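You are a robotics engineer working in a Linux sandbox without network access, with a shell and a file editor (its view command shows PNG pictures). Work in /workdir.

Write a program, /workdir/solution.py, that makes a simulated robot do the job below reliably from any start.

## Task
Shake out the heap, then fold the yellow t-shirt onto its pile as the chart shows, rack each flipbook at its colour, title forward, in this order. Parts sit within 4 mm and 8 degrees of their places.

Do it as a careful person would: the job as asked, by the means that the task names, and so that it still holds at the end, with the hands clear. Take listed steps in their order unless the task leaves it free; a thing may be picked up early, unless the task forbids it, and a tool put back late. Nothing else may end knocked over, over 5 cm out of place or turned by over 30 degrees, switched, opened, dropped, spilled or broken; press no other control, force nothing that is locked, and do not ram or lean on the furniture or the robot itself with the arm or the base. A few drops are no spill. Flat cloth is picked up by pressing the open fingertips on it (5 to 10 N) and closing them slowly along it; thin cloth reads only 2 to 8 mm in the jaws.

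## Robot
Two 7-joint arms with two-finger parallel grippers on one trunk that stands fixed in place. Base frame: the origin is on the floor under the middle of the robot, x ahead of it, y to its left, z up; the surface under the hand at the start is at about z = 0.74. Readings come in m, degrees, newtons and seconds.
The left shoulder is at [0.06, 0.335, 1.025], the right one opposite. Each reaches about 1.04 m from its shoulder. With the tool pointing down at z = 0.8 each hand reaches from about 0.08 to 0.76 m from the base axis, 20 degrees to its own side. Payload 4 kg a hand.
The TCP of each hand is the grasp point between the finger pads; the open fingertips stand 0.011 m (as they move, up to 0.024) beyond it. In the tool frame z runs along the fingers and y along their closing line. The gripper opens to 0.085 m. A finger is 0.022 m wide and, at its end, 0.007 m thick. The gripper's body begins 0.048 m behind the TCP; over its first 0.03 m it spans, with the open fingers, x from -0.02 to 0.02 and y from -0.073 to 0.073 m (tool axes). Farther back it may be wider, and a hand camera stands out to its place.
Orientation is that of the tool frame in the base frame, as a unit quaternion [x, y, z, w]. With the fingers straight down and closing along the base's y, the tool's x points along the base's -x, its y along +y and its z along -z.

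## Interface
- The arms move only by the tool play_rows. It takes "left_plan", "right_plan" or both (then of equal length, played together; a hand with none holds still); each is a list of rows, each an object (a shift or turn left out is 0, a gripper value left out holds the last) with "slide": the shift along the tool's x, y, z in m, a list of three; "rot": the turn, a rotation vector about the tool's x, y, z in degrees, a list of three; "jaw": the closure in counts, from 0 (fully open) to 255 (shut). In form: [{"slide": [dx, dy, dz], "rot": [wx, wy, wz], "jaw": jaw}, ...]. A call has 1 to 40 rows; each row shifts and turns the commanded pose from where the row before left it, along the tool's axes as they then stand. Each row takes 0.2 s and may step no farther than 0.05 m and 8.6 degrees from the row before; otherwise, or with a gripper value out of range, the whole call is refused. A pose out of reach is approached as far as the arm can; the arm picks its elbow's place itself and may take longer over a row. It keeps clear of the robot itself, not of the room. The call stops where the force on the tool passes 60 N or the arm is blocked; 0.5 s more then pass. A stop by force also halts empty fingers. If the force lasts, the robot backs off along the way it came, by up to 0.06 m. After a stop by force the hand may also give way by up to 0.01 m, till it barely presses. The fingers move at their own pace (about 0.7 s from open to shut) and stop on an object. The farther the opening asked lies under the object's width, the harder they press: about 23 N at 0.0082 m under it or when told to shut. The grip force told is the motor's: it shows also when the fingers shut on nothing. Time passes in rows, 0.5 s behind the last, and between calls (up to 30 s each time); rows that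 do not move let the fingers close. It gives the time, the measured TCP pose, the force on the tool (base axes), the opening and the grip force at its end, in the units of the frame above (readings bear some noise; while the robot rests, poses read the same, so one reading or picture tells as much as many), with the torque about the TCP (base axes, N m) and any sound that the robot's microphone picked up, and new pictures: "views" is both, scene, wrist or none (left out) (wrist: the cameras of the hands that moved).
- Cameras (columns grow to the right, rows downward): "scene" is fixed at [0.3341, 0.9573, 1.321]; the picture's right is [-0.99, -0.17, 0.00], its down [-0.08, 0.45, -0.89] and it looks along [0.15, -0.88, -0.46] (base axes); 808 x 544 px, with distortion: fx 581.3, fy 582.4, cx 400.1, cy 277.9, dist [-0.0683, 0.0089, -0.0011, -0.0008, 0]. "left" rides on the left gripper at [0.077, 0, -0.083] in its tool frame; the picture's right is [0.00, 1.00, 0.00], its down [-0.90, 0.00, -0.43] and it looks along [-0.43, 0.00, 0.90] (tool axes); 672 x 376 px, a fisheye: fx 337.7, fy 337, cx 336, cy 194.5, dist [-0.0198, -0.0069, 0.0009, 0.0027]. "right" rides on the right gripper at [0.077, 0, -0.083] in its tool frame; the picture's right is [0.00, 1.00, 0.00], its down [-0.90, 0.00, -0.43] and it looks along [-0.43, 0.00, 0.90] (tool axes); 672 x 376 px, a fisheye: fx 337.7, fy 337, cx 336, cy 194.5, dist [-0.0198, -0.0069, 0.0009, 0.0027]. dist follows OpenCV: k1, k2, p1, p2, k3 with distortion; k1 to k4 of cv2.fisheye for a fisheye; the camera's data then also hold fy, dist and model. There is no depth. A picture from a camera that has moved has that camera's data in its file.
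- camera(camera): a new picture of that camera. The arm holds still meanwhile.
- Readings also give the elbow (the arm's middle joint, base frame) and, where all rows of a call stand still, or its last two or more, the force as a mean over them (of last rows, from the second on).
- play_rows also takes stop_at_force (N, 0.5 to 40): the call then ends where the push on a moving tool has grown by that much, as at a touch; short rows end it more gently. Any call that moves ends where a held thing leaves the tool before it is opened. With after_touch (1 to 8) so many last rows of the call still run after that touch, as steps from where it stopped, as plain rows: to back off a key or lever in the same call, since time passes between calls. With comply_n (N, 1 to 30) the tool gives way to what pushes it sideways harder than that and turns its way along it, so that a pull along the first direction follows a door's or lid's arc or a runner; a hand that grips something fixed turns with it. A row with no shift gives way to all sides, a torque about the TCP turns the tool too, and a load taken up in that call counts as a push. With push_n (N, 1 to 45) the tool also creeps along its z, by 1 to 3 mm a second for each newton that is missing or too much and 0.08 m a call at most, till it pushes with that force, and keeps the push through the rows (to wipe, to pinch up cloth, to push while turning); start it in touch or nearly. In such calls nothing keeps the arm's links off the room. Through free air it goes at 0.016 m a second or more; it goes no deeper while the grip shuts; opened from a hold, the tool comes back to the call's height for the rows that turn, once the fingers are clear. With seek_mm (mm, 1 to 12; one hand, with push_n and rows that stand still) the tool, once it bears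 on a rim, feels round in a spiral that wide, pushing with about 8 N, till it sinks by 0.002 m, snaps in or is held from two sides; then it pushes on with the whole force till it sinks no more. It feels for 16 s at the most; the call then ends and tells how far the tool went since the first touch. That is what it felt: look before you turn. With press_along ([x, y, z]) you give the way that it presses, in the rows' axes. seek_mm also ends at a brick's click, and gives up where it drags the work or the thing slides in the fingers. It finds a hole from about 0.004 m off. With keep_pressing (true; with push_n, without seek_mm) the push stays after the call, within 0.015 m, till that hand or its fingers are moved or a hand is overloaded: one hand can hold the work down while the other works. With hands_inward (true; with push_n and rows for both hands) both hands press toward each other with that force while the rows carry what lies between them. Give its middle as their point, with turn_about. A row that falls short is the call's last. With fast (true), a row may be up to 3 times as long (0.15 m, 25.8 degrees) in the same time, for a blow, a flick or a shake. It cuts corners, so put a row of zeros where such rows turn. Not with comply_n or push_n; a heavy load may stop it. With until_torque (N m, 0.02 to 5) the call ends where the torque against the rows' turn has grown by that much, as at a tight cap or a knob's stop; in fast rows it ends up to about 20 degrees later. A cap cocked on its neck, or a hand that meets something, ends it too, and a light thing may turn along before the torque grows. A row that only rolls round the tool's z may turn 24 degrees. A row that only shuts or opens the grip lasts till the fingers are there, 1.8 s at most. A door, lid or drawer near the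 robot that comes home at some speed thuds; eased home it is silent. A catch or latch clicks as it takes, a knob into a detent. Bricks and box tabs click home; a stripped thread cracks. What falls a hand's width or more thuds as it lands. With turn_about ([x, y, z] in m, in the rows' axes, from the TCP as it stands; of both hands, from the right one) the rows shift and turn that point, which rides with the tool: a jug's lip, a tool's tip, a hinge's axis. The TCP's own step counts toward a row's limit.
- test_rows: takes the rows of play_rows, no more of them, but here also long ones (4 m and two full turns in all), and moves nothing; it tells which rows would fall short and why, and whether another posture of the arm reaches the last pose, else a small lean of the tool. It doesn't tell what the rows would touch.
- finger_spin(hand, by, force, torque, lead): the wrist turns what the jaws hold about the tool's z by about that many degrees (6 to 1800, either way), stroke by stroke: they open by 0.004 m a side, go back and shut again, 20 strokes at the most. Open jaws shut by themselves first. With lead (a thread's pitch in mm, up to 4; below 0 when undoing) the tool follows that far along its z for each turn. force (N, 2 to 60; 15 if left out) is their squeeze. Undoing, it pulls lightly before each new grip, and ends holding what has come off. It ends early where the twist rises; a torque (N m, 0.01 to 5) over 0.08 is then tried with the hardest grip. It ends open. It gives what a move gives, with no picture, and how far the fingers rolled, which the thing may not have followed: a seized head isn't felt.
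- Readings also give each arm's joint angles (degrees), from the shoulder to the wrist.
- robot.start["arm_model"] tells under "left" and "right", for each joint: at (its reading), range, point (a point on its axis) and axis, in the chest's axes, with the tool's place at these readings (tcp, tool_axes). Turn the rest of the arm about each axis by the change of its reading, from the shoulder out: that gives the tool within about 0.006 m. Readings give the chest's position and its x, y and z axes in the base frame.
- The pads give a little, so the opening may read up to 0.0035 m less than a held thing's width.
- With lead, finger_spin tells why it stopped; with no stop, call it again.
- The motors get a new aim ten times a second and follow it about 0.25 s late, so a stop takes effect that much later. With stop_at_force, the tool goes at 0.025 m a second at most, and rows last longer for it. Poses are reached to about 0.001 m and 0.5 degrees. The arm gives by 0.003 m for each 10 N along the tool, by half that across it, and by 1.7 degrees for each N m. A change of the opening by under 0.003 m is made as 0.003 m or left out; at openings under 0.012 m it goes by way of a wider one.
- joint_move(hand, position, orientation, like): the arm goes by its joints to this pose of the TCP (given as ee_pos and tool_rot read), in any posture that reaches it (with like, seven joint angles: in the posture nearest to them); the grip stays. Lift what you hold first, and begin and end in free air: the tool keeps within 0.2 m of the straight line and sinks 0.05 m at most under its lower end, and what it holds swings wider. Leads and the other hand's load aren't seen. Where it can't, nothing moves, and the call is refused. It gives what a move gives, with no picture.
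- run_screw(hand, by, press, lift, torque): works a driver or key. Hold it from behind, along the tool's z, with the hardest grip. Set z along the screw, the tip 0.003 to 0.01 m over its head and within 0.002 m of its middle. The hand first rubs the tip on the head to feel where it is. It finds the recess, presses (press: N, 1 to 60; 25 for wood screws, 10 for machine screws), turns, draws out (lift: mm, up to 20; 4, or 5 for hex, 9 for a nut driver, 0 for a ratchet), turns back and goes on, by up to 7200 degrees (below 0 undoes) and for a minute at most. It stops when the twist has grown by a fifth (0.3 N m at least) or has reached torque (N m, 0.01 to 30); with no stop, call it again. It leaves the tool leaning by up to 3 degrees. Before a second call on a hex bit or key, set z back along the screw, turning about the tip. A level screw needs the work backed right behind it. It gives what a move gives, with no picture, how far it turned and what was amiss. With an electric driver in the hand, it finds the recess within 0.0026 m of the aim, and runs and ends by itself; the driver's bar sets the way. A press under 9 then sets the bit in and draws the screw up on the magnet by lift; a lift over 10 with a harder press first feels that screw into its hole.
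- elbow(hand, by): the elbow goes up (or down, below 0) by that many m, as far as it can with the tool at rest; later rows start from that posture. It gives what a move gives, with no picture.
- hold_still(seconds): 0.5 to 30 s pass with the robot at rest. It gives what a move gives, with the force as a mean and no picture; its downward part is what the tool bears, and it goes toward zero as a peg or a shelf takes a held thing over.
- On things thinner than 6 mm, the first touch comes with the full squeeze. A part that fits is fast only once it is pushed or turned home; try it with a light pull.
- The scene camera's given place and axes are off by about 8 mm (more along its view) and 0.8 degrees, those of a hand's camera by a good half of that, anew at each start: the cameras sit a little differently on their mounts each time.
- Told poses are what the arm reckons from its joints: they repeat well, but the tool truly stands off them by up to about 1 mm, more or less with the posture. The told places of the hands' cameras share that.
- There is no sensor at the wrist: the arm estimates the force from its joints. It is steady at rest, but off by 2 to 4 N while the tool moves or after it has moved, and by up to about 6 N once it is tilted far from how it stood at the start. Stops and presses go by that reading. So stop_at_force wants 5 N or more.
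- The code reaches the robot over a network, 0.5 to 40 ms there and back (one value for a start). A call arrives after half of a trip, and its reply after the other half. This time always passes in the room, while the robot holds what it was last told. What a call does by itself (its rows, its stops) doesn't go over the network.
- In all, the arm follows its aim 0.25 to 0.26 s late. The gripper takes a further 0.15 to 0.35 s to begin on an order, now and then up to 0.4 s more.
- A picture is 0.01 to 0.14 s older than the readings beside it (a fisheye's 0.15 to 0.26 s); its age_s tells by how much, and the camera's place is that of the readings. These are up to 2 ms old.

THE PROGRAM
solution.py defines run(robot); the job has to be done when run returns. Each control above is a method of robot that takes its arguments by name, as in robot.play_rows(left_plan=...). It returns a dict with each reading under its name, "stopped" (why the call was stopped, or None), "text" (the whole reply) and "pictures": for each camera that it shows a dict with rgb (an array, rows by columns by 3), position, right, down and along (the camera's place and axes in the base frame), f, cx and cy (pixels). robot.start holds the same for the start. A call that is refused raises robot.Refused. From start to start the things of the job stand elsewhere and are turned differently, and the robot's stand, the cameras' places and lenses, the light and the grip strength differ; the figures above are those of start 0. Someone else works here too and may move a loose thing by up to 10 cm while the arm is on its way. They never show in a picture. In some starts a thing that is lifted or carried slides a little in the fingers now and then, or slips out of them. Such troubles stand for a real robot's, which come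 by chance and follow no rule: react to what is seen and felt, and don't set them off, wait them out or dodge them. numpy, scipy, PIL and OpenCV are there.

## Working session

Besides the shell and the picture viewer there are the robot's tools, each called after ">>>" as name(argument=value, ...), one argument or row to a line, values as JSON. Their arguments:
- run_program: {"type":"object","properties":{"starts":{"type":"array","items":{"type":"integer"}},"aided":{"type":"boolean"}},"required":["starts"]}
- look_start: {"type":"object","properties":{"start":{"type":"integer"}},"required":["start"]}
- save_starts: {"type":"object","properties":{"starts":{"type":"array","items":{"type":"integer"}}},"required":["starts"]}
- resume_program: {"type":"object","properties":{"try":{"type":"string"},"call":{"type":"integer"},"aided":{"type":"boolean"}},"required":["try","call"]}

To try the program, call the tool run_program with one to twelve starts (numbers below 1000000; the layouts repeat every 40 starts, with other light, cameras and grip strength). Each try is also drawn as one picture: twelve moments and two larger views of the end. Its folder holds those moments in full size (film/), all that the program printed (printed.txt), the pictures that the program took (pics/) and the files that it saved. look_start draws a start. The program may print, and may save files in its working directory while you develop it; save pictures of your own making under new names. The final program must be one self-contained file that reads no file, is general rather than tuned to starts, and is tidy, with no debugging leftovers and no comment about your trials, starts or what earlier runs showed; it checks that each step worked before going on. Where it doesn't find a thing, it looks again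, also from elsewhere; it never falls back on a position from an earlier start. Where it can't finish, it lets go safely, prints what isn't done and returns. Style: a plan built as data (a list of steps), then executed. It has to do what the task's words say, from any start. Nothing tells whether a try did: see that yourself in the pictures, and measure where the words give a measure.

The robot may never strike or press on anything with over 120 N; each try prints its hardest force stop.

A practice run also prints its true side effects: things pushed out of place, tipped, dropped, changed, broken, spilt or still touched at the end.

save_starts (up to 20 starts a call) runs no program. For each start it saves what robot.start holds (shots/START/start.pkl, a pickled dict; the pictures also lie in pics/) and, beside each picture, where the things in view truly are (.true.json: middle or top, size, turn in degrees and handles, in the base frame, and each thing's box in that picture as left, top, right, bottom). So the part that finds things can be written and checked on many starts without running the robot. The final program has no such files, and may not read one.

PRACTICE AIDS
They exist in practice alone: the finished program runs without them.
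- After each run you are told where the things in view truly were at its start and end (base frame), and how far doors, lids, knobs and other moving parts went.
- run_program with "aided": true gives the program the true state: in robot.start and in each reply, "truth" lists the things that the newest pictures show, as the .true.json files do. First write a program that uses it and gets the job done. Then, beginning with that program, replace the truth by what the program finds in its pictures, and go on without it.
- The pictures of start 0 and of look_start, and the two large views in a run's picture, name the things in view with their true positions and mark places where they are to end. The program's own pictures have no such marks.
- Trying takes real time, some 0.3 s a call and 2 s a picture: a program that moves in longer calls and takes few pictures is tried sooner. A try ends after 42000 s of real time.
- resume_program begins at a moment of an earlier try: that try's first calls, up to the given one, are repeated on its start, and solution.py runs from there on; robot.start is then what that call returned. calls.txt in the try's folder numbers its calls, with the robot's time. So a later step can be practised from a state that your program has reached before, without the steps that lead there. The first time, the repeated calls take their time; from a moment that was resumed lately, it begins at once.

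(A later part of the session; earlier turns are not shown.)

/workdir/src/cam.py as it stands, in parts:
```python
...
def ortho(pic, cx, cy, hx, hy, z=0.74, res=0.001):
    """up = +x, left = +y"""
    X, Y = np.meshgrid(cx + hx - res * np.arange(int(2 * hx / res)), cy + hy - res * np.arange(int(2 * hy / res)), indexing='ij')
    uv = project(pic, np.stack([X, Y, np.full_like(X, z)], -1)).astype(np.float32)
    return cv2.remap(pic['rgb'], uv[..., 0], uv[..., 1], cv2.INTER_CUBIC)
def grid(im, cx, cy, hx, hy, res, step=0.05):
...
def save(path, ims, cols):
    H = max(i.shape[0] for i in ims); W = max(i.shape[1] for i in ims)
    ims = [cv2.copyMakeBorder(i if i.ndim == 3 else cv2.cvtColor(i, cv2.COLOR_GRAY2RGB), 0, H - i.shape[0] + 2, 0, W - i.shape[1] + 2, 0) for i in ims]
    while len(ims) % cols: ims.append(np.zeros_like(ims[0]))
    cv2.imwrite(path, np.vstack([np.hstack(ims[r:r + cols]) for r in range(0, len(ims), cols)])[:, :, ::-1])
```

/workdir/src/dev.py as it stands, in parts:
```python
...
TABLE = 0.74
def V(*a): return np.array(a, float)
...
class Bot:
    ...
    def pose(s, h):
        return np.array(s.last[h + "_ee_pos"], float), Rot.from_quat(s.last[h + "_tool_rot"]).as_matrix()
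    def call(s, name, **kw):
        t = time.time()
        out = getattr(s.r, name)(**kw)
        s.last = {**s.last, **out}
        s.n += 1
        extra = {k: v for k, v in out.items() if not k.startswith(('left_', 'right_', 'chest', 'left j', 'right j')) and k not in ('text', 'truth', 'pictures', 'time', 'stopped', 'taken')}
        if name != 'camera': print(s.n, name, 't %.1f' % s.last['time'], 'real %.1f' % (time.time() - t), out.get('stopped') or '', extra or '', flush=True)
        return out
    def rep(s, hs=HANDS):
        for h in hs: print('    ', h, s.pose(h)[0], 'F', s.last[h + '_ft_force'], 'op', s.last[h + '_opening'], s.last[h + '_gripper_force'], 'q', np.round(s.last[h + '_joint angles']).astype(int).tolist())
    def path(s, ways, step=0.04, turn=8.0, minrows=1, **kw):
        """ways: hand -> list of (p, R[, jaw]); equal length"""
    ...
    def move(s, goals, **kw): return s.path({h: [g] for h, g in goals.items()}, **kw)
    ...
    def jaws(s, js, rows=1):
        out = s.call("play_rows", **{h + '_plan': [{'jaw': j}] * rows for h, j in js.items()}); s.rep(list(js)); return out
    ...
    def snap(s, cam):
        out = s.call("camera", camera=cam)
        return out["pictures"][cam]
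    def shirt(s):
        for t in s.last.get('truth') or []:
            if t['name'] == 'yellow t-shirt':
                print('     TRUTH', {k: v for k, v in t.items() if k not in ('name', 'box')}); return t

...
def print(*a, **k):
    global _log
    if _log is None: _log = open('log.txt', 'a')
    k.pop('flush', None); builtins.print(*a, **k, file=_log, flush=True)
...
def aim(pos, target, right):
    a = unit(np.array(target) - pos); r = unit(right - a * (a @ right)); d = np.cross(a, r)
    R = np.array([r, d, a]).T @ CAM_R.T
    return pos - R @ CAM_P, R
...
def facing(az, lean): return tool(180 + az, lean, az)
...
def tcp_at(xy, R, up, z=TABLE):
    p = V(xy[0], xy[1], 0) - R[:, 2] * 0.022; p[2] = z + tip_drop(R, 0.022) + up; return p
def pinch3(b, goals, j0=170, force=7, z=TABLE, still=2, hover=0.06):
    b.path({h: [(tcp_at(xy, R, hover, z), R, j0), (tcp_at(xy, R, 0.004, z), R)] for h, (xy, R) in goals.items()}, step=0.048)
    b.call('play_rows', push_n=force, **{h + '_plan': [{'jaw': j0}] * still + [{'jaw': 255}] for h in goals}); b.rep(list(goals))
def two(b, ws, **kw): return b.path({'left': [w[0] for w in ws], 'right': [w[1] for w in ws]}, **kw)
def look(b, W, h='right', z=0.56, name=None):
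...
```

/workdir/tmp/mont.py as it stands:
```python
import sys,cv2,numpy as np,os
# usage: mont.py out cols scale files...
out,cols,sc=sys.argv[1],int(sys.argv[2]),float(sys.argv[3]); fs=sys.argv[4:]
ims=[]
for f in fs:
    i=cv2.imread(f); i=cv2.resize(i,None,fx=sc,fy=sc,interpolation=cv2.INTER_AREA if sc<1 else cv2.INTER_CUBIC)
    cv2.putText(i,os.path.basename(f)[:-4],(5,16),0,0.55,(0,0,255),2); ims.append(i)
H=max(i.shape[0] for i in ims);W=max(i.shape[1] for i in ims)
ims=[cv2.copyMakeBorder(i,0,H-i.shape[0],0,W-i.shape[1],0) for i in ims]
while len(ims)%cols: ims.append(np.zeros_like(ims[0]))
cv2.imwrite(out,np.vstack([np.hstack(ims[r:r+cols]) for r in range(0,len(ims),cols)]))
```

```bash
cd /workdir; for r in 011 012; do cat runs/${r}_start47/log.txt | cut -c1-330; done; python tmp/mont.py tmp/m.png 3 0.8 runs/011_start47/pics/*scene.png runs/011_start47/look*.png runs/012_start47/pics/*scene.png runs/012_start47/look*.png
```

```text
wall 1798729210.2622404
1 play_rows t 83.2 real 11.4  
     left [0.3621 0.047  0.9398] F [0.0, 0.7, 1.3] op 0.0269 0.0 q [15, 26, -40, 100, 19, 61, -62]
     right [ 0.3657 -0.2115  0.9407] F [0.2, -1.0, 0.8] op 0.0272 0.1 q [-6, 13, -32, 116, 8, 54, -30]
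2 play_rows t 84.8 real 21.4  
     left [0.3637 0.0468 0.7659] F [0.1, 0.8, 6.0] op 0.0269 0.7 q [25, 43, -27, 112, 34, 34, -74]
     right [ 0.3658 -0.2139  0.766 ] F [-0.4, -0.4, 3.9] op 0.0272 0.7 q [9, 35, -15, 128, 26, 20, -47]
3 play_rows t 90.7 real 219.6  
     left [0.364  0.046  0.7664] F [-1.0, -0.2, 7.4] op 0.0027 23.0 q [24, 43, -27, 112, 34, 33, -74]
     right [ 0.3663 -0.2133  0.7665] F [-0.4, -0.5, 6.5] op 0.0044 2.9 q [10, 35, -15, 128, 26, 20, -47]
4 play_rows t 93.5 real 96.1  
     left [0.6298 0.0514 1.2006] F [1.5, 0.3, 0.0] op 0.0027 22.7 q [20, 30, -30, 48, 36, 83, -42]
     right [ 0.6289 -0.2139  1.2017] F [-0.2, 1.6, 0.6] op 0.0015 22.9 q [1, 18, -22, 65, 18, 70, -22]
     SHORT left 0.004077097218073244 [0.629  0.052  1.2046]
5 play_rows t 95.6 real 60.6  
     left [0.6283 0.0526 1.1943] F [1.4, -1.8, 0.0] op 0.0027 22.9 q [19, 30, -32, 51, 36, 81, -43]
     right [ 0.6292 -0.2122  1.1941] F [0.6, 1.4, 1.6] op 0.0015 23.3 q [2, 17, -21, 68, 18, 68, -23]
7 play_rows t 99.6 real 89.7  
     left [0.337  0.0525 0.7679] F [1.3, -1.1, 1.7] op 0.0027 22.3 q [26, 41, -27, 116, 36, 31, -79]
     right [ 0.3338 -0.2122  0.7697] F [0.5, 0.2, 1.5] op 0.0015 22.9 q [15, 32, -11, 134, 24, 16, -48]
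9 play_rows t 101.0 real 24.8  
     left [0.3367 0.0524 0.7672] F [0.3, 0.1, 1.3] op 0.0287 0.1 q [26, 41, -27, 116, 36, 31, -79]
     right [ 0.3339 -0.2121  0.7683] F [1.1, 0.6, 0.8] op 0.0287 0.1 q [14, 33, -12, 133, 24, 16, -47]
10 play_rows t 103.9 real 16.5  
     left [0.449  0.2808 1.0792] F [-0.4, -0.3, 0.0] op 0.0848 0.2 q [-24, -2, -32, 105, 2, 56, -9]
     right [ 0.4238 -0.0954  1.1924] F [0.7, 0.0, 0.2] op 0.0848 0.0 q [12, 2, -33, 83, 18, 76, -47]
     TRUTH {'centre': [0.488, -0.066, 0.746], 'corners': [[0.331, 0.086, 0.748], [0.335, -0.212, 0.749], [0.707, -0.223, 0.751], [0.709, 0.097, 0.742]], 'top_z': 0.772, 'own_corners': [[0.708, 0.086, 0.747], [0.707, -0.216, 0.742], [0.426, -0.239, 0.741], [0.424, 0.093, 0.741]], 'lies_open': 0.88, 'neck': [0.292, -0.072, 0.742]}
wall 1798729757.3292136
wall 1798729821.3839822
1 play_rows t 83.3 real 4.5  
     left [0.3438 0.0202 0.9401] F [-0.2, -0.7, 0.7] op 0.0269 0.0 q [19, 28, -41, 99, 20, 62, -66]
     right [ 0.3463 -0.1839  0.9406] F [0.5, -1.1, 0.6] op 0.0272 0.1 q [-2, 12, -34, 116, 8, 54, -36]
2 play_rows t 84.8 real 8.0  
     left [0.345  0.0183 0.7662] F [0.2, 0.8, 5.2] op 0.0269 0.2 q [28, 44, -28, 110, 35, 35, -80]
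     right [ 0.348  -0.1852  0.7667] F [1.2, -0.2, 1.7] op 0.0272 0.3 q [14, 35, -16, 129, 28, 19, -54]
3 play_rows t 90.8 real 167.1  
     left [0.3449 0.0174 0.7666] F [0.3, -0.1, 6.7] op 0.006 3.6 q [28, 44, -28, 110, 35, 34, -79]
     right [ 0.3482 -0.1843  0.7666] F [0.9, 1.1, 7.3] op 0.0036 22.6 q [15, 35, -16, 130, 28, 19, -55]
4 play_rows t 93.0 real 69.0  
     left [0.628  0.0225 1.2013] F [0.0, -2.1, -0.7] op 0.0032 22.5 q [24, 33, -33, 44, 39, 86, -44]
     right [ 0.6296 -0.1812  1.2006] F [-0.1, 3.3, 0.1] op 0.0036 22.0 q [4, 20, -26, 63, 23, 73, -28]
     SHORT right 0.004880852561348333 [ 0.629  -0.184   1.2046]
5 play_rows t 95.6 real 62.5  
     left [0.6291 0.0237 1.1961] F [-0.1, -3.9, 1.7] op 0.0032 22.8 q [23, 32, -31, 46, 38, 83, -44]
     right [ 0.6292 -0.184   1.195 ] F [1.4, 4.4, 1.4] op 0.0036 23.2 q [2, 20, -28, 65, 23, 71, -29]
7 play_rows t 99.8 real 103.5  
     left [0.3374 0.0223 0.7684] F [0.8, -2.5, 1.9] op 0.0032 22.5 q [28, 43, -30, 112, 37, 34, -82]
     right [ 0.3374 -0.1838  0.7681] F [0.4, 3.1, 2.4] op 0.0036 23.3 q [16, 34, -16, 131, 30, 18, -58]
9 play_rows t 101.7 real 39.0  
     left [0.3344 0.0229 0.7666] F [1.9, 0.4, 1.3] op 0.0281 0.0 q [28, 43, -30, 112, 37, 34, -82]
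     right [ 0.3361 -0.1842  0.7674] F [1.4, 0.9, 1.8] op 0.0284 0.1 q [16, 34, -16, 131, 30, 18, -58]
10 play_rows t 104.1 real 14.3  
     left [0.4497 0.2808 1.0801] F [0.1, -0.1, 1.6] op 0.0848 0.1 q [-26, -2, -33, 105, 2, 56, -9]
     right [ 0.426  -0.0969  1.1927] F [1.2, 0.3, 0.5] op 0.0852 0.1 q [8, 2, -36, 83, 18, 75, -46]
     TRUTH {'centre': [0.501, -0.079, 0.746], 'corners': [[0.324, -0.193, 0.746], [0.707, -0.227, 0.747], [0.729, 0.061, 0.75], [0.328, 0.044, 0.742]], 'top_z': 0.769, 'own_corners': [[0.729, 0.061, 0.75], [0.707, -0.227, 0.747], [0.431, -0.188, 0.741], [0.443, 0.021, 0.741]], 'lies_open': 0.85, 'neck': [0.304, -0.076, 0.742]}
wall 1798730295.7570717
```

```bash
cd /workdir; ls runs/011_start47/pics runs/012_start47/pics; python tmp/mont.py tmp/m.png 3 0.8 runs/011_start47/pics/*scene.png runs/011_start47/look*.png runs/012_start47/pics/*scene.png runs/012_start47/look*.png
```

```text
runs/011_start47/pics:
044_right.json
044_right.png
052_scene.json
052_scene.png
054_scene.json
054_scene.png
057_right.json
057_right.png

runs/012_start47/pics:
045_right.json
045_right.png
052_scene.json
052_scene.png
054_scene.json
054_scene.png
057_right.json
057_right.png
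```

View /workdir/tmp/m.png

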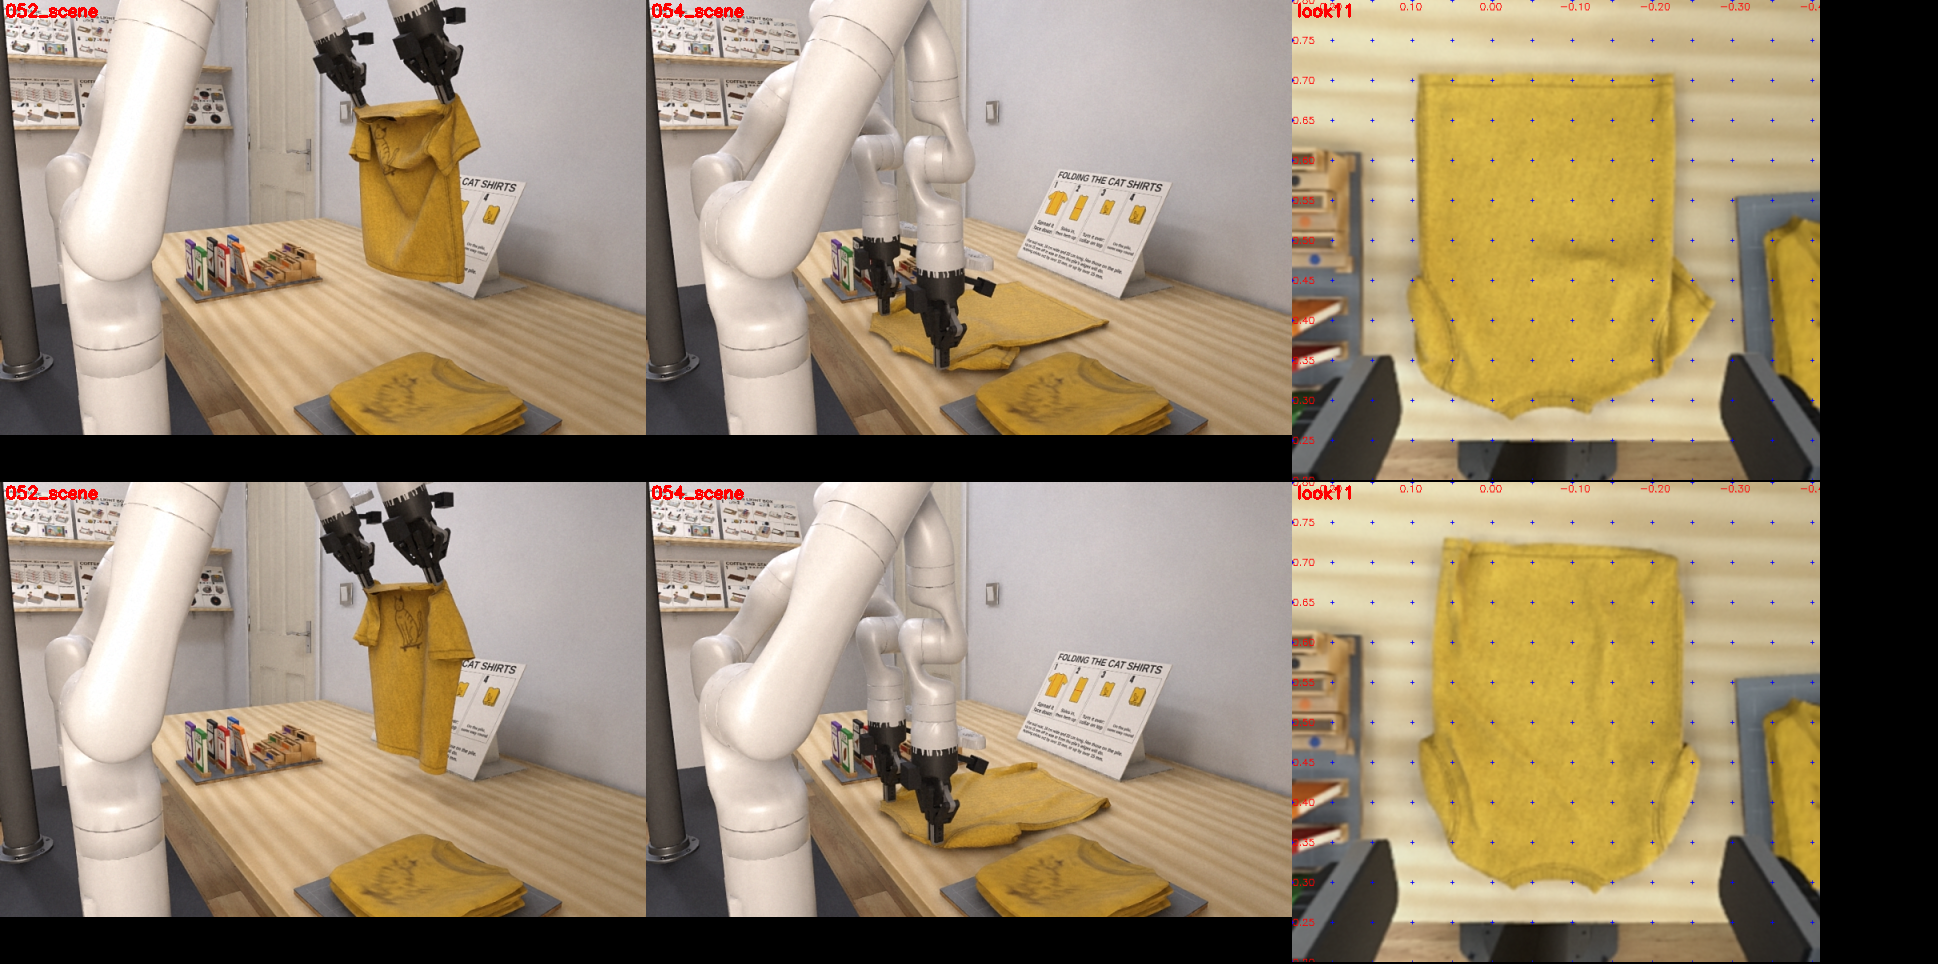

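```bash
cd /workdir
cat >> src/dev.py <<'E'
def pinch4(b, goals, j0=175, up=0.0035, z=TABLE, hover=0.05):
    b.path({h: [(tcp_at(xy, R, hover, z), R, j0), (tcp_at(xy, R, 0.012, z), R), (tcp_at(xy, R, up, z), R)] for h, (xy, R) in goals.items()}, step=0.048)
    b.call('play_rows', **{h + '_plan': [{'jaw': 255}] for h in goals}); b.rep(list(goals))
E
cat > solution.py <<'E'
import sys; sys.path.insert(0,'/workdir/src')
from dev import *
from dev import print
def run(robot):
    b = Bot(robot); print('wall', time.time())
    W = V(0.50, -0.08, TABLE); cy = -0.083
    u, x = 0.160, 0.374
    gl, gr = V(x - 0.002, cy + u, TABLE), V(x + 0.002, cy - u, TABLE)
    R = facing(0, 0)
    two(b, [((gl + V(0, 0.0, 0.2), R, 175), (gr + V(0, 0, 0.2), R, 175))], step=0.1, turn=16, fast=True)
    pinch4(b, {'left': (gl, R), 'right': (gr, R)})
    d = u + 0.003
    def both(x, z, l): return (tcp_at((x, W[1] + d), facing(0, l), z), facing(0, l)), (tcp_at((x, W[1] - d), facing(0, l), z), facing(0, l))
    two(b, [both(0.42, 0.14, 0), both(0.64, 0.42, 20), both(0.64, 0.42, 20), both(0.64, 0.49, 25), both(0.64, 0.49, 25), both(0.64, 0.41, 25), both(0.64, 0.41, 25)], step=0.085, turn=12, fast=True)
    b.snap('scene')
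    two(b, [both(0.76, 0.35, 35), both(0.48, 0.11, 5), both(0.40, 0.04, 0), both(0.365, 0.008, 0)], step=0.045)
    b.snap('scene')
    b.jaws({'left': 170, 'right': 170})
    look(b, W)
    print('wall', time.time())
E
```

```text
(no output)
```

>>> resume_program(
  try="009_start47",
  call=31,
  aided=true,
)

```text
start 47: the program ran to its end; ended at 99 s after 10 calls; force stops 0; side effects: none; picture: runs/013_start47/film.png
truly, at the start (base frame, m): yellow t-shirt middle [0.723, -0.424, 0.774], its own corners (two of the hem, then the upper outer ends) [[0.791, -0.438, 0.742], [0.736, -0.426, 0.741], [0.716, -0.326, 0.741], [0.763, -0.516, 0.745]], the middle of its top edge [0.635, -0.398, 0.742], 21% lying open; pocket flipbook middle [0.365, 0.213, 0.801], turned -90.0 degrees; pocket flipbook middle [0.42, 0.297, 0.801], turned -90.0 degrees; pocket flipbook middle [0.31, 0.213, 0.801], turned -90.0 degrees; pocket flipbook middle [0.42, 0.213, 0.801], turned -90.0 degrees; pocket flipbook middle [0.31, 0.297, 0.801], turned -90.0 degrees; pocket flipbook middle [0.365, 0.297, 0.801], turned -90.0 degrees; sales rack middle [0.533, 0.255, 0.781], turned -90.0 degrees; sales rack board middle [0.445, 0.255, 0.75], turned -90.0 degrees; folded yellow t-shirt middle [0.418, -0.429, 0.78], turned -85.0 degrees; folded yellow t-shirt middle [0.43, -0.422, 0.759], turned -88.0 degrees; shirt pile board middle [0.423, -0.424, 0.744], turned -87.0 degrees
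truly, at the end (base frame, m): yellow t-shirt middle [0.578, -0.232, 0.758], its own corners (two of the hem, then the upper outer ends) [[0.636, -0.188, 0.742], [0.682, -0.28, 0.741], [0.416, -0.247, 0.753], [0.554, -0.275, 0.741]], the middle of its top edge [0.528, -0.298, 0.742], 28% lying open; pocket flipbook middle [0.365, 0.213, 0.801], turned -90.0 degrees; pocket flipbook middle [0.42, 0.297, 0.801], turned -90.0 degrees; pocket flipbook middle [0.31, 0.213, 0.801], turned -90.0 degrees; pocket flipbook middle [0.411, 0.213, 0.801], turned -90.0 degrees; pocket flipbook middle [0.31, 0.297, 0.801], turned -90.0 degrees; pocket flipbook middle [0.365, 0.297, 0.801], turned -90.0 degrees; sales rack middle [0.533, 0.255, 0.781], turned -90.0 degrees; sales rack board middle [0.445, 0.255, 0.75], turned -90.0 degrees
```

```bash
cd /workdir; r=013; cat runs/${r}_start47/log.txt | cut -c1-330; python tmp/mont.py tmp/m.png 3 0.8 runs/${r}_start47/pics/*scene.png runs/${r}_start47/look*.png
```

```text
wall 1798730585.8238084
1 play_rows t 83.2 real 6.5  
     left [0.3718 0.078  0.9395] F [0.0, 0.4, 1.6] op 0.0269 0.0 q [11, 24, -38, 103, 17, 59, -55]
     right [ 0.3761 -0.2419  0.9404] F [-0.1, -0.5, 0.8] op 0.0272 0.1 q [-9, 12, -28, 116, 7, 53, -23]
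2 play_rows t 84.7 real 14.5  
     left [0.3723 0.0776 0.7667] F [-1.0, 0.3, 3.0] op 0.0269 0.0 q [21, 41, -25, 114, 33, 31, -69]
     right [ 0.376  -0.2435  0.7664] F [0.4, -0.1, 3.5] op 0.0272 0.0 q [4, 35, -14, 128, 25, 20, -40]
3 play_rows t 86.8 real 54.1  
     left [0.3723 0.0773 0.7666] F [-1.6, 0.4, 3.0] op 0.0 14.2 q [21, 41, -25, 115, 33, 31, -70]
     right [ 0.3757 -0.2438  0.7666] F [1.0, 0.4, 4.6] op 0.0032 16.1 q [5, 35, -14, 128, 25, 20, -40]
4 play_rows t 91.4 real 81.0  
     left [0.6315 0.0795 1.1726] F [0.6, 0.4, 0.6] op 0.0 13.3 q [15, 31, -32, 50, 32, 83, -39]
     right [ 0.6303 -0.2435  1.1729] F [1.0, 0.9, 1.7] op 0.0032 16.0 q [0, 20, -17, 65, 12, 72, -16]
     SHORT left 0.004103244056964538 [0.6307 0.083  1.1746]
6 play_rows t 95.4 real 72.0  
     left [0.3642 0.0814 0.7706] F [-0.2, 0.8, 0.6] op 0.0 13.7 q [20, 40, -27, 116, 34, 31, -71]
     right [ 0.3648 -0.242   0.7707] F [1.8, -0.3, 1.6] op 0.0032 15.8 q [9, 33, -10, 130, 17, 18, -34]
8 play_rows t 96.6 real 23.2  
     left [0.3644 0.0815 0.7707] F [-0.2, 0.8, 0.8] op 0.0281 0.1 q [20, 40, -27, 116, 34, 31, -71]
     right [ 0.365  -0.2419  0.7709] F [1.2, -0.7, 1.2] op 0.0281 0.0 q [9, 33, -10, 130, 17, 18, -34]
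9 play_rows t 99.3 real 23.4  
     left [0.4484 0.2787 1.0788] F [0.6, 0.8, 0.9] op 0.0852 0.1 q [-25, -2, -33, 106, 2, 56, -9]
     right [ 0.4261 -0.0964  1.1912] F [1.6, -0.2, 0.0] op 0.0852 0.0 q [16, 2, -29, 83, 18, 76, -46]
     TRUTH {'centre': [0.578, -0.232, 0.758], 'corners': [[0.363, -0.241, 0.754], [0.417, -0.282, 0.752], [0.724, -0.294, 0.756], [0.683, -0.157, 0.746]], 'top_z': 0.793, 'own_corners': [[0.636, -0.188, 0.742], [0.682, -0.28, 0.741], [0.416, -0.247, 0.753], [0.554, -0.275, 0.741]], 'lies_open': 0.28, 'neck': [0.528, -0.298, 0.74
wall 1798730867.5579398
```

View /workdir/tmp/m.png

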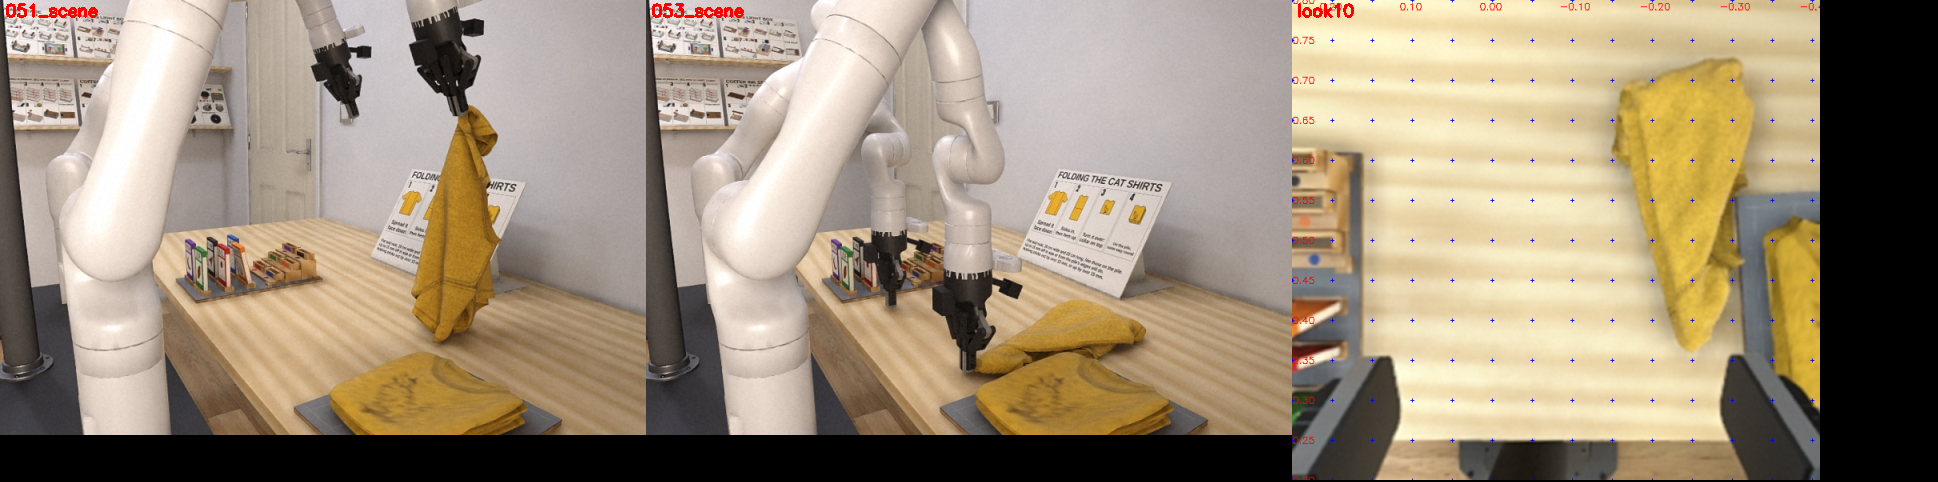

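```bash
cd /workdir; cat >> src/dev.py <<'E'
def pinch5(b, goals, j0=175, up=0.0018, z=TABLE, hover=0.05):
    pinch4(b, goals, j0, up, z, hover)
    for j in (150, 120):
        bad = {h: g for h, g in goals.items() if b.last[h + '_opening'] < 0.0009}
        if not bad: return True
        b.move({h: (tcp_at(xy, R, 0.015, z), R, j) for h, (xy, R) in bad.items()})
        pinch3(b, bad, j0=j, force=8, z=z, hover=0.015)
    return all(b.last[h + '_opening'] >= 0.0009 for h in goals)
E
sed -i 's/    pinch4(b, \(.*\))$/    if not pinch5(b, \1): return/' solution.py; grep -n pinch solution.py
```

```text
11:    if not pinch5(b, {'left': (gl, R), 'right': (gr, R)}): return
```

>>> resume_program(
  try="009_start47",
  call=31,
)

```text
start 47: the program ran to its end; ended at 100 s after 10 calls; force stops 0; side effects: none; picture: runs/014_start47/film.png
truly, at the start (base frame, m): yellow t-shirt middle [0.723, -0.424, 0.774], its own corners (two of the hem, then the upper outer ends) [[0.791, -0.438, 0.742], [0.736, -0.426, 0.741], [0.716, -0.326, 0.741], [0.763, -0.516, 0.745]], the middle of its top edge [0.635, -0.398, 0.742], 21% lying open; pocket flipbook middle [0.365, 0.213, 0.801], turned -90.0 degrees; pocket flipbook middle [0.42, 0.297, 0.801], turned -90.0 degrees; pocket flipbook middle [0.31, 0.213, 0.801], turned -90.0 degrees; pocket flipbook middle [0.42, 0.213, 0.801], turned -90.0 degrees; pocket flipbook middle [0.31, 0.297, 0.801], turned -90.0 degrees; pocket flipbook middle [0.365, 0.297, 0.801], turned -90.0 degrees; sales rack middle [0.533, 0.255, 0.781], turned -90.0 degrees; sales rack board middle [0.445, 0.255, 0.75], turned -90.0 degrees; folded yellow t-shirt middle [0.418, -0.429, 0.78], turned -85.0 degrees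; folded yellow t-shirt middle [0.43, -0.422, 0.759], turned -88.0 degrees; shirt pile board middle [0.423, -0.424, 0.744], turned -87.0 degrees
truly, at the end (base frame, m): yellow t-shirt middle [0.507, -0.081, 0.745], its own corners (two of the hem, then the upper outer ends) [[0.618, 0.014, 0.742], [0.734, -0.24, 0.751], [0.411, -0.243, 0.741], [0.417, 0.09, 0.741]], the middle of its top edge [0.312, -0.078, 0.742], 90% lying open; pocket flipbook middle [0.365, 0.213, 0.801], turned -90.0 degrees; pocket flipbook middle [0.42, 0.297, 0.801], turned -90.0 degrees; pocket flipbook middle [0.31, 0.213, 0.801], turned -90.0 degrees; pocket flipbook middle [0.411, 0.213, 0.801], turned -90.0 degrees; pocket flipbook middle [0.31, 0.297, 0.801], turned -90.0 degrees; pocket flipbook middle [0.365, 0.297, 0.801], turned -90.0 degrees; sales rack middle [0.533, 0.255, 0.781], turned -90.0 degrees; sales rack board middle [0.445, 0.255, 0.75], turned -90.0 degrees
```

```bash
cd /workdir; r=014; cat runs/${r}_start47/log.txt | cut -c1-330; python tmp/mont.py tmp/m.png 3 0.8 runs/${r}_start47/pics/*scene.png runs/${r}_start47/look*.png
```

```text
wall 1798730928.0120068
1 play_rows t 83.2 real 4.5  
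     left [0.3718 0.078  0.9395] F [0.0, 0.4, 1.6] op 0.0269 0.0 q [11, 24, -38, 103, 17, 59, -55]
     right [ 0.3761 -0.2419  0.9404] F [-0.1, -0.5, 0.8] op 0.0272 0.1 q [-9, 12, -28, 116, 7, 53, -23]
2 play_rows t 84.7 real 11.8  
     left [0.3728 0.0772 0.7662] F [-0.3, 0.6, 5.4] op 0.0269 0.1 q [21, 41, -25, 114, 33, 31, -70]
     right [ 0.376  -0.2436  0.7661] F [0.3, -0.2, 5.0] op 0.0272 0.3 q [4, 35, -14, 128, 25, 20, -40]
3 play_rows t 86.7 real 45.0  
     left [0.3727 0.0763 0.7665] F [0.6, 1.2, 6.4] op 0.0009 23.2 q [22, 41, -25, 114, 33, 31, -70]
     right [ 0.3761 -0.2432  0.7664] F [0.5, 0.8, 7.0] op 0.0032 14.3 q [5, 35, -14, 128, 25, 19, -40]
4 play_rows t 91.1 real 84.7  
     left [0.6323 0.0834 1.1702] F [-0.4, -0.5, 0.6] op 0.0009 22.5 q [14, 31, -33, 51, 32, 82, -39]
     right [ 0.6322 -0.2441  1.1699] F [0.7, 2.5, 1.5] op 0.0032 13.5 q [1, 20, -17, 65, 13, 72, -17]
     SHORT left 0.004686482810730024 [0.6307 0.083  1.1746]
     SHORT right 0.005042434342654465 [ 0.6307 -0.243   1.1746]
6 play_rows t 95.1 real 79.4  
     left [0.3638 0.0822 0.7705] F [1.1, 0.9, 0.2] op 0.0009 22.8 q [20, 41, -27, 116, 34, 31, -71]
     right [ 0.3653 -0.2419  0.7701] F [1.2, -0.1, 2.2] op 0.0032 14.7 q [9, 33, -10, 130, 18, 18, -34]
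8 play_rows t 96.7 real 35.0  
     left [0.364  0.0821 0.7708] F [0.6, 1.0, 1.1] op 0.0287 0.0 q [20, 41, -27, 116, 34, 32, -71]
     right [ 0.3656 -0.2417  0.7703] F [1.4, -0.1, 1.7] op 0.0281 0.0 q [9, 33, -10, 130, 18, 18, -34]
9 play_rows t 99.5 real 16.6  
     left [0.4497 0.2779 1.0799] F [0.4, 0.0, 0.5] op 0.0852 0.1 q [-25, -2, -33, 105, 2, 56, -9]
     right [ 0.4268 -0.0971  1.1915] F [0.3, 0.4, 0.8] op 0.0852 0.1 q [15, 2, -29, 83, 18, 75, -47]
wall 1798731211.9723926
```

View /workdir/tmp/m.png

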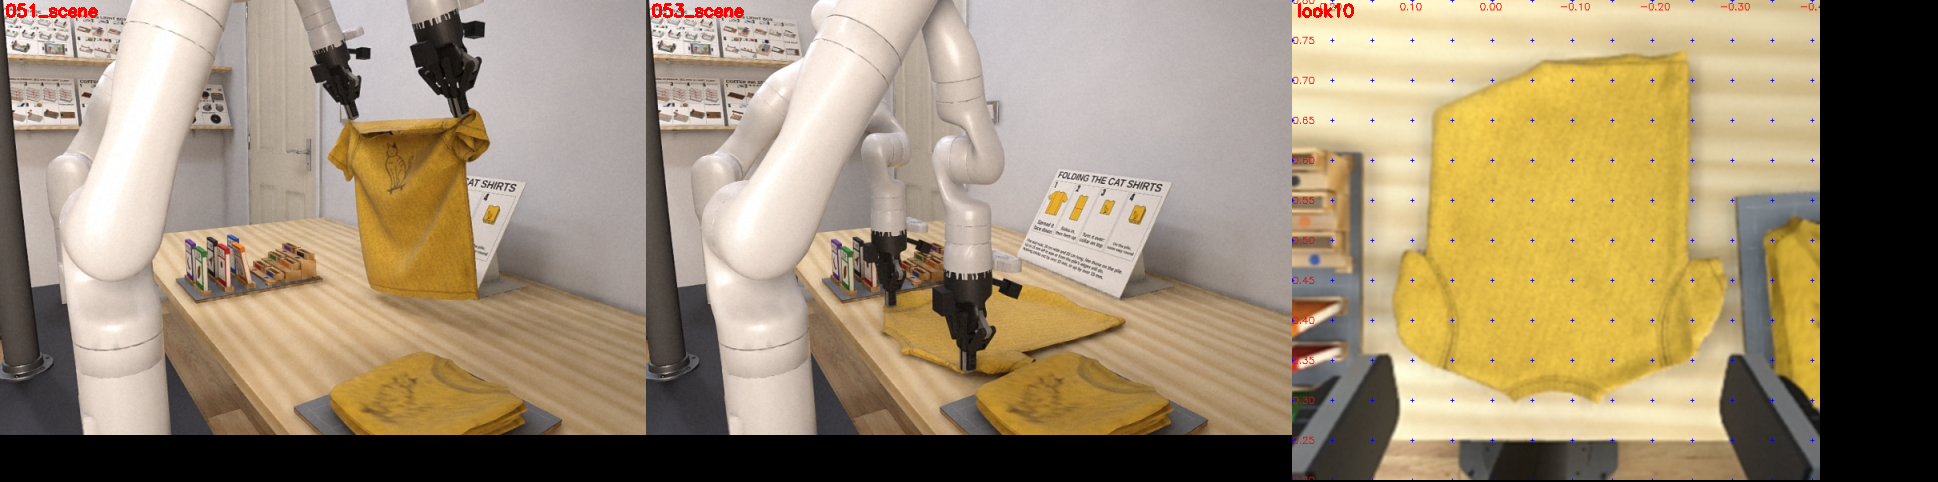

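```bash
cd /workdir; cat runs/011_start47/calls.txt | tail -12; cat > solution.py <<'E'
import sys; sys.path.insert(0,'/workdir/src')
from dev import *
from dev import print
def run(robot):
    b = Bot(robot); print('wall', time.time())
    W = V(0.50, -0.075, TABLE); u = 0.132
    def both(x, z, l, d=u, sp=0):
        out = []
        for sg in (1, -1):
            R = Rot.from_euler('x', -sg * sp, degrees=True).as_matrix() @ facing(0, l)
            out.append((tcp_at((x, W[1] + sg * d), R, z), R))
        return out
    two(b, [both(0.76, 0.42, 35), both(0.50, 0.15, 10), both(0.46, 0.115, 10, u - 0.01, 5), both(0.42, 0.06, 5, 0.075, 15), both(0.39, 0.015, 5, 0.062, 18)], step=0.045)
    b.snap('scene')
    two(b, [both(0.37, 0.008, 5, 0.09, 8), both(0.35, 0.006, 5, u, 0)], step=0.025)
    b.snap('scene')
    b.jaws({'left': 170, 'right': 170})
    look(b, W)
    print('wall', time.time())
E
python - <<'E'
import sys; sys.path.insert(0,'/workdir/src')
from dev import *
import builtins
builtins.print(Rot.from_euler('x', -15, degrees=True).as_matrix() @ facing(0, 0))
E
```

```text
31 80.9 s camera
32 83.2 s play_rows
33 84.8 s play_rows
34 90.7 s play_rows
35 93.5 s play_rows
36 95.6 s play_rows
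37 95.6 s camera
38 99.6 s play_rows
39 99.6 s camera
40 101.0 s play_rows
41 103.9 s play_rows
42 104.0 s camera
[[ 1.     -0.      0.    ]
 [-0.     -0.9659 -0.2588]
 [ 0.      0.2588 -0.9659]]
```

>>> resume_program(
  try="011_start47",
  call=37,
)

```text
start 47: the program ran to its end; ended at 105 s after 7 calls; force stops 0; side effects: none; picture: runs/015_start47/film.png
truly, at the start (base frame, m): yellow t-shirt middle [0.723, -0.424, 0.774], its own corners (two of the hem, then the upper outer ends) [[0.791, -0.438, 0.742], [0.736, -0.426, 0.741], [0.716, -0.326, 0.741], [0.763, -0.516, 0.745]], the middle of its top edge [0.635, -0.398, 0.742], 21% lying open; pocket flipbook middle [0.365, 0.213, 0.801], turned -90.0 degrees; pocket flipbook middle [0.42, 0.297, 0.801], turned -90.0 degrees; pocket flipbook middle [0.31, 0.213, 0.801], turned -90.0 degrees; pocket flipbook middle [0.42, 0.213, 0.801], turned -90.0 degrees; pocket flipbook middle [0.31, 0.297, 0.801], turned -90.0 degrees; pocket flipbook middle [0.365, 0.297, 0.801], turned -90.0 degrees; sales rack middle [0.533, 0.255, 0.781], turned -90.0 degrees; sales rack board middle [0.445, 0.255, 0.75], turned -90.0 degrees; folded yellow t-shirt middle [0.418, -0.429, 0.78], turned -85.0 degrees; folded yellow t-shirt middle [0.43, -0.422, 0.759], turned -88.0 degrees; shirt pile board middle [0.423, -0.424, 0.744], turned -87.0 degrees
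truly, at the end (base frame, m): yellow t-shirt middle [0.503, -0.065, 0.746], its own corners (two of the hem, then the upper outer ends) [[0.726, 0.077, 0.745], [0.718, -0.222, 0.745], [0.43, -0.242, 0.741], [0.425, 0.13, 0.748]], the middle of its top edge [0.316, -0.075, 0.742], 87% lying open; pocket flipbook middle [0.365, 0.213, 0.801], turned -90.0 degrees; pocket flipbook middle [0.42, 0.297, 0.801], turned -90.0 degrees; pocket flipbook middle [0.31, 0.213, 0.801], turned -90.0 degrees; pocket flipbook middle [0.411, 0.213, 0.801], turned -90.0 degrees; pocket flipbook middle [0.31, 0.297, 0.801], turned -90.0 degrees; pocket flipbook middle [0.365, 0.297, 0.801], turned -90.0 degrees; sales rack middle [0.533, 0.255, 0.781], turned -90.0 degrees; sales rack board middle [0.445, 0.255, 0.75], turned -90.0 degrees
```

```bash
cd /workdir; r=015; cat runs/${r}_start47/log.txt | cut -c1-330; python tmp/mont.py tmp/m.png 3 0.8 runs/${r}_start47/pics/*scene.png runs/${r}_start47/look*.png
```

```text
wall 1798731725.5937054
1 play_rows t 100.0 real 94.6  
     left [ 0.3891 -0.0054  0.7767] F [1.1, 0.5, 1.3] op 0.0027 22.6 q [20, 41, -26, 118, 35, 10, -72]
     right [ 0.3866 -0.1439  0.7778] F [1.1, 0.5, 1.6] op 0.0015 23.1 q [-4, 38, -28, 130, 11, 5, -30]
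3 play_rows t 101.4 real 33.1  
     left [0.3489 0.056  0.7698] F [2.1, -0.4, 0.3] op 0.0027 22.8 q [34, 38, -18, 119, 36, 25, -80]
     right [ 0.3485 -0.2066  0.7689] F [0.5, 1.5, 1.4] op 0.0015 23.0 q [25, 31, 1, 136, 13, 8, -37]
5 play_rows t 102.8 real 20.2  
     left [0.3485 0.0565 0.7688] F [0.2, 1.0, 0.0] op 0.0287 0.1 q [33, 38, -18, 119, 36, 25, -80]
     right [ 0.3478 -0.2077  0.7678] F [0.5, 0.8, 1.7] op 0.0287 0.1 q [26, 32, 1, 136, 13, 7, -37]
6 play_rows t 105.0 real 11.4  
     left [0.4507 0.2864 1.0803] F [1.5, 0.2, 1.2] op 0.0852 0.0 q [-11, -2, -18, 105, 2, 57, -8]
     right [ 0.4277 -0.0903  1.1914] F [1.1, 0.2, 0.4] op 0.0848 0.0 q [30, 3, -15, 82, 18, 76, -47]
wall 1798731891.79546
```

View /workdir/tmp/m.png

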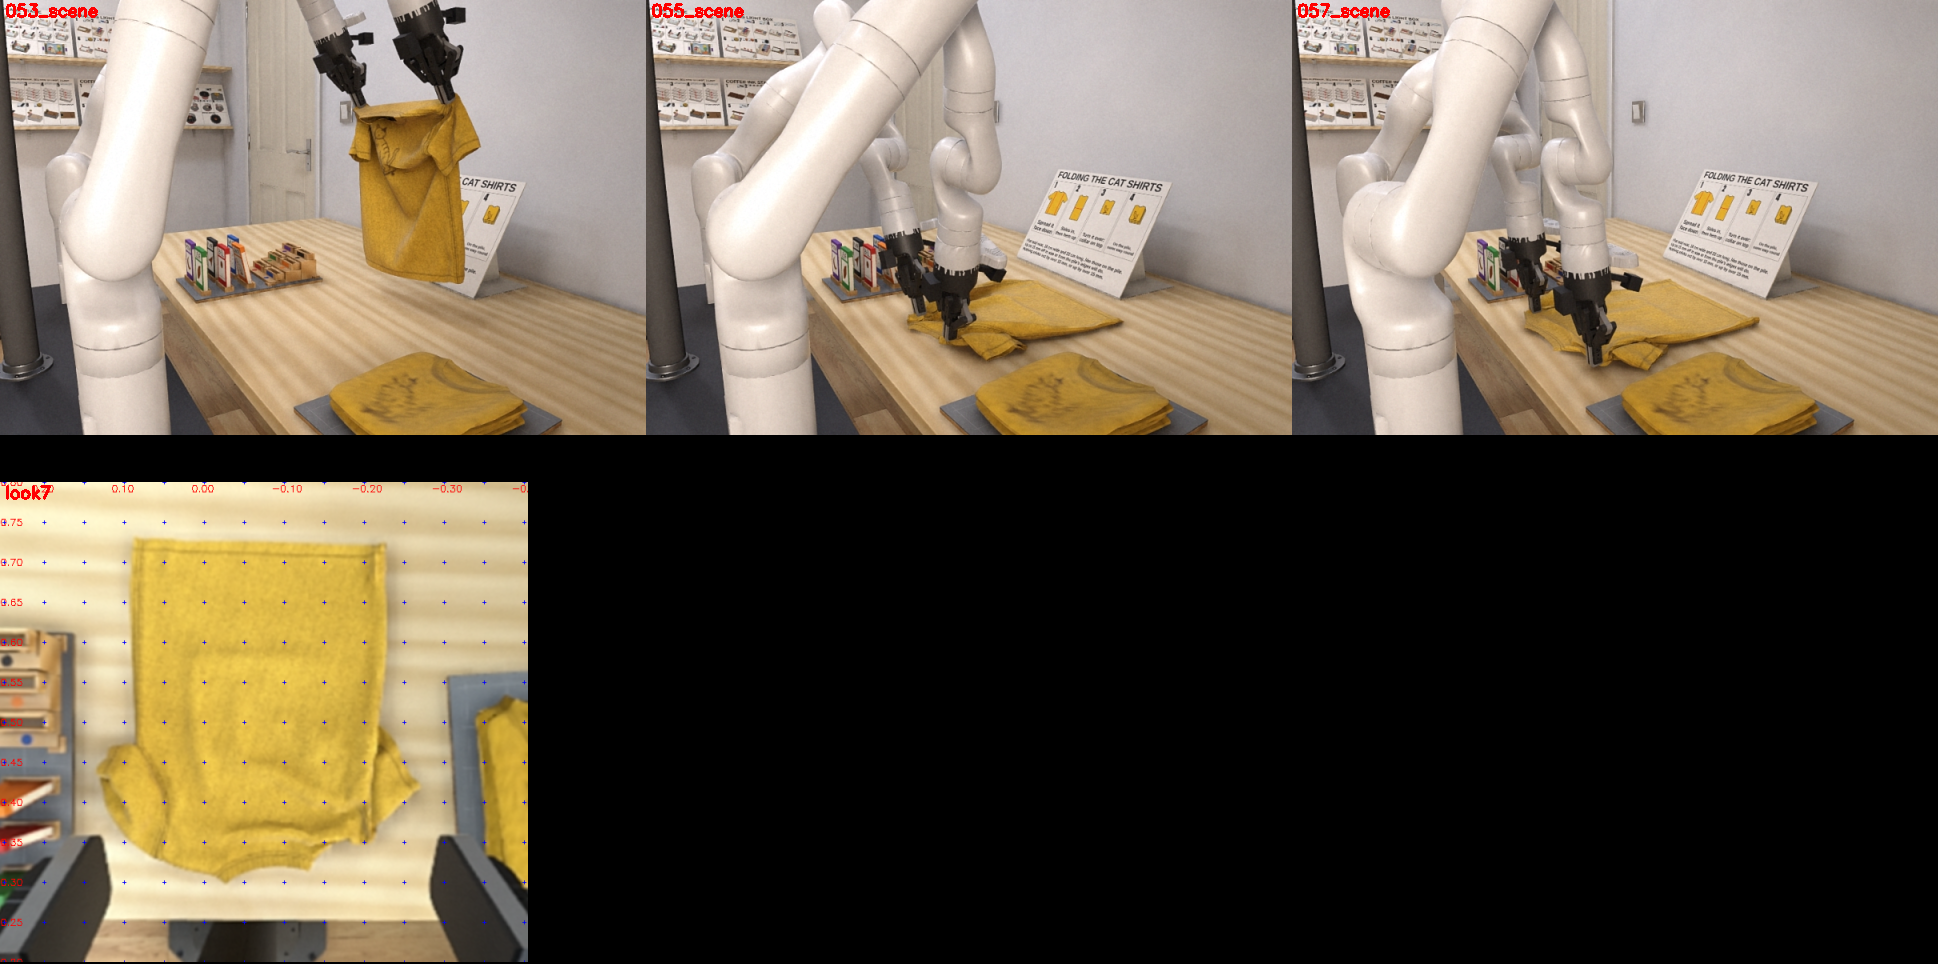

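```bash
cd /workdir
cat > solution.py <<'E'
import sys; sys.path.insert(0,'/workdir/src')
from dev import *
from dev import print
import cam
W = V(0.52, -0.08, TABLE); cy = -0.083
def watch(b, h, name):
    pic = b.snap(h); t = b.shirt(); a = (W[0], W[1], 0.27, 0.27)
    cam.save(name + '.png', [cam.grid(ortho(pic, *a, z=0.75, res=0.001), *a, 0.001, 0.05)], 1)
    return t
def perch(h):
    sg = 1 if h == 'left' else -1
    return aim(V(W[0] - 0.05, W[1] + sg * 0.26, TABLE + 0.5), V(W[0] - 0.02, W[1], TABLE), V(0, -1, 0))
def fold(b, h, x, edge, sg, flat, lean, e=0.092, slack=0.018, xe=None):
    """edge: y of the cloth edge now; flat: its u when flat"""
    R = facing(0, lean); g = V(x, edge - sg * 0.008, TABLE); xe = x if xe is None else xe
    b.move({h: (tcp_at(g, R, 0.14), R, 175)}, step=0.1, turn=16, fast=True)
    if not pinch5(b, {h: (g, R)}): return
    u0 = sg * (g[1] - cy); u1 = 2 * e - (flat - 0.020) + slack; r = (flat - 0.02 - u1) / 2
    ways = []
    for th in (30, 60, 90, 120, 150, 180):
        t = np.radians(th); y = cy + sg * ((u0 + u1) / 2 + (u0 - u1) / 2 * np.cos(t))
        Rk = Rot.from_euler('x', sg * 15 * th / 180, degrees=True).as_matrix() @ R
        ways.append((tcp_at((x + (xe - x) * th / 180, y), Rk, 0.85 * r * np.sin(t) + 0.016 * th / 180), Rk))
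    b.path({h: ways}, step=0.035)
    b.jaws({h: 185})
    p, R = b.pose(h)
    b.path({h: [(p + V(0, -sg * 0.02, 0.02), R), (p + V(0, -sg * 0.02, 0.1), R), (p + V(0, sg * 0.12, 0.2), facing(0, lean))]}, step=0.08, turn=16, fast=True)
def run(robot):
    b = Bot(robot); print('wall', time.time())
    b.move({'right': (*perch('right'), 0)}, step=0.1, turn=16, fast=True)
    fold(b, 'left', 0.712, 0.063, 1, 0.150, 22)
    watch(b, 'right', 'a')
    fold(b, 'left', 0.425, 0.110, 1, 0.195, 5)
    watch(b, 'right', 'b')
    b.move({'left': (*perch('left'), 0)}, step=0.1, turn=16, fast=True)
    fold(b, 'right', 0.425, -0.277, -1, 0.195, 5)
    t = watch(b, 'left', 'c')
    c = t['own_corners'][1]
    fold(b, 'right', c[0] - 0.022, c[1] - 0.002, -1, 0.153, 15, xe=0.708)
    watch(b, 'left', 'd')
    b.snap('scene')
    print('wall', time.time())
E
```

```text
(no output)
```

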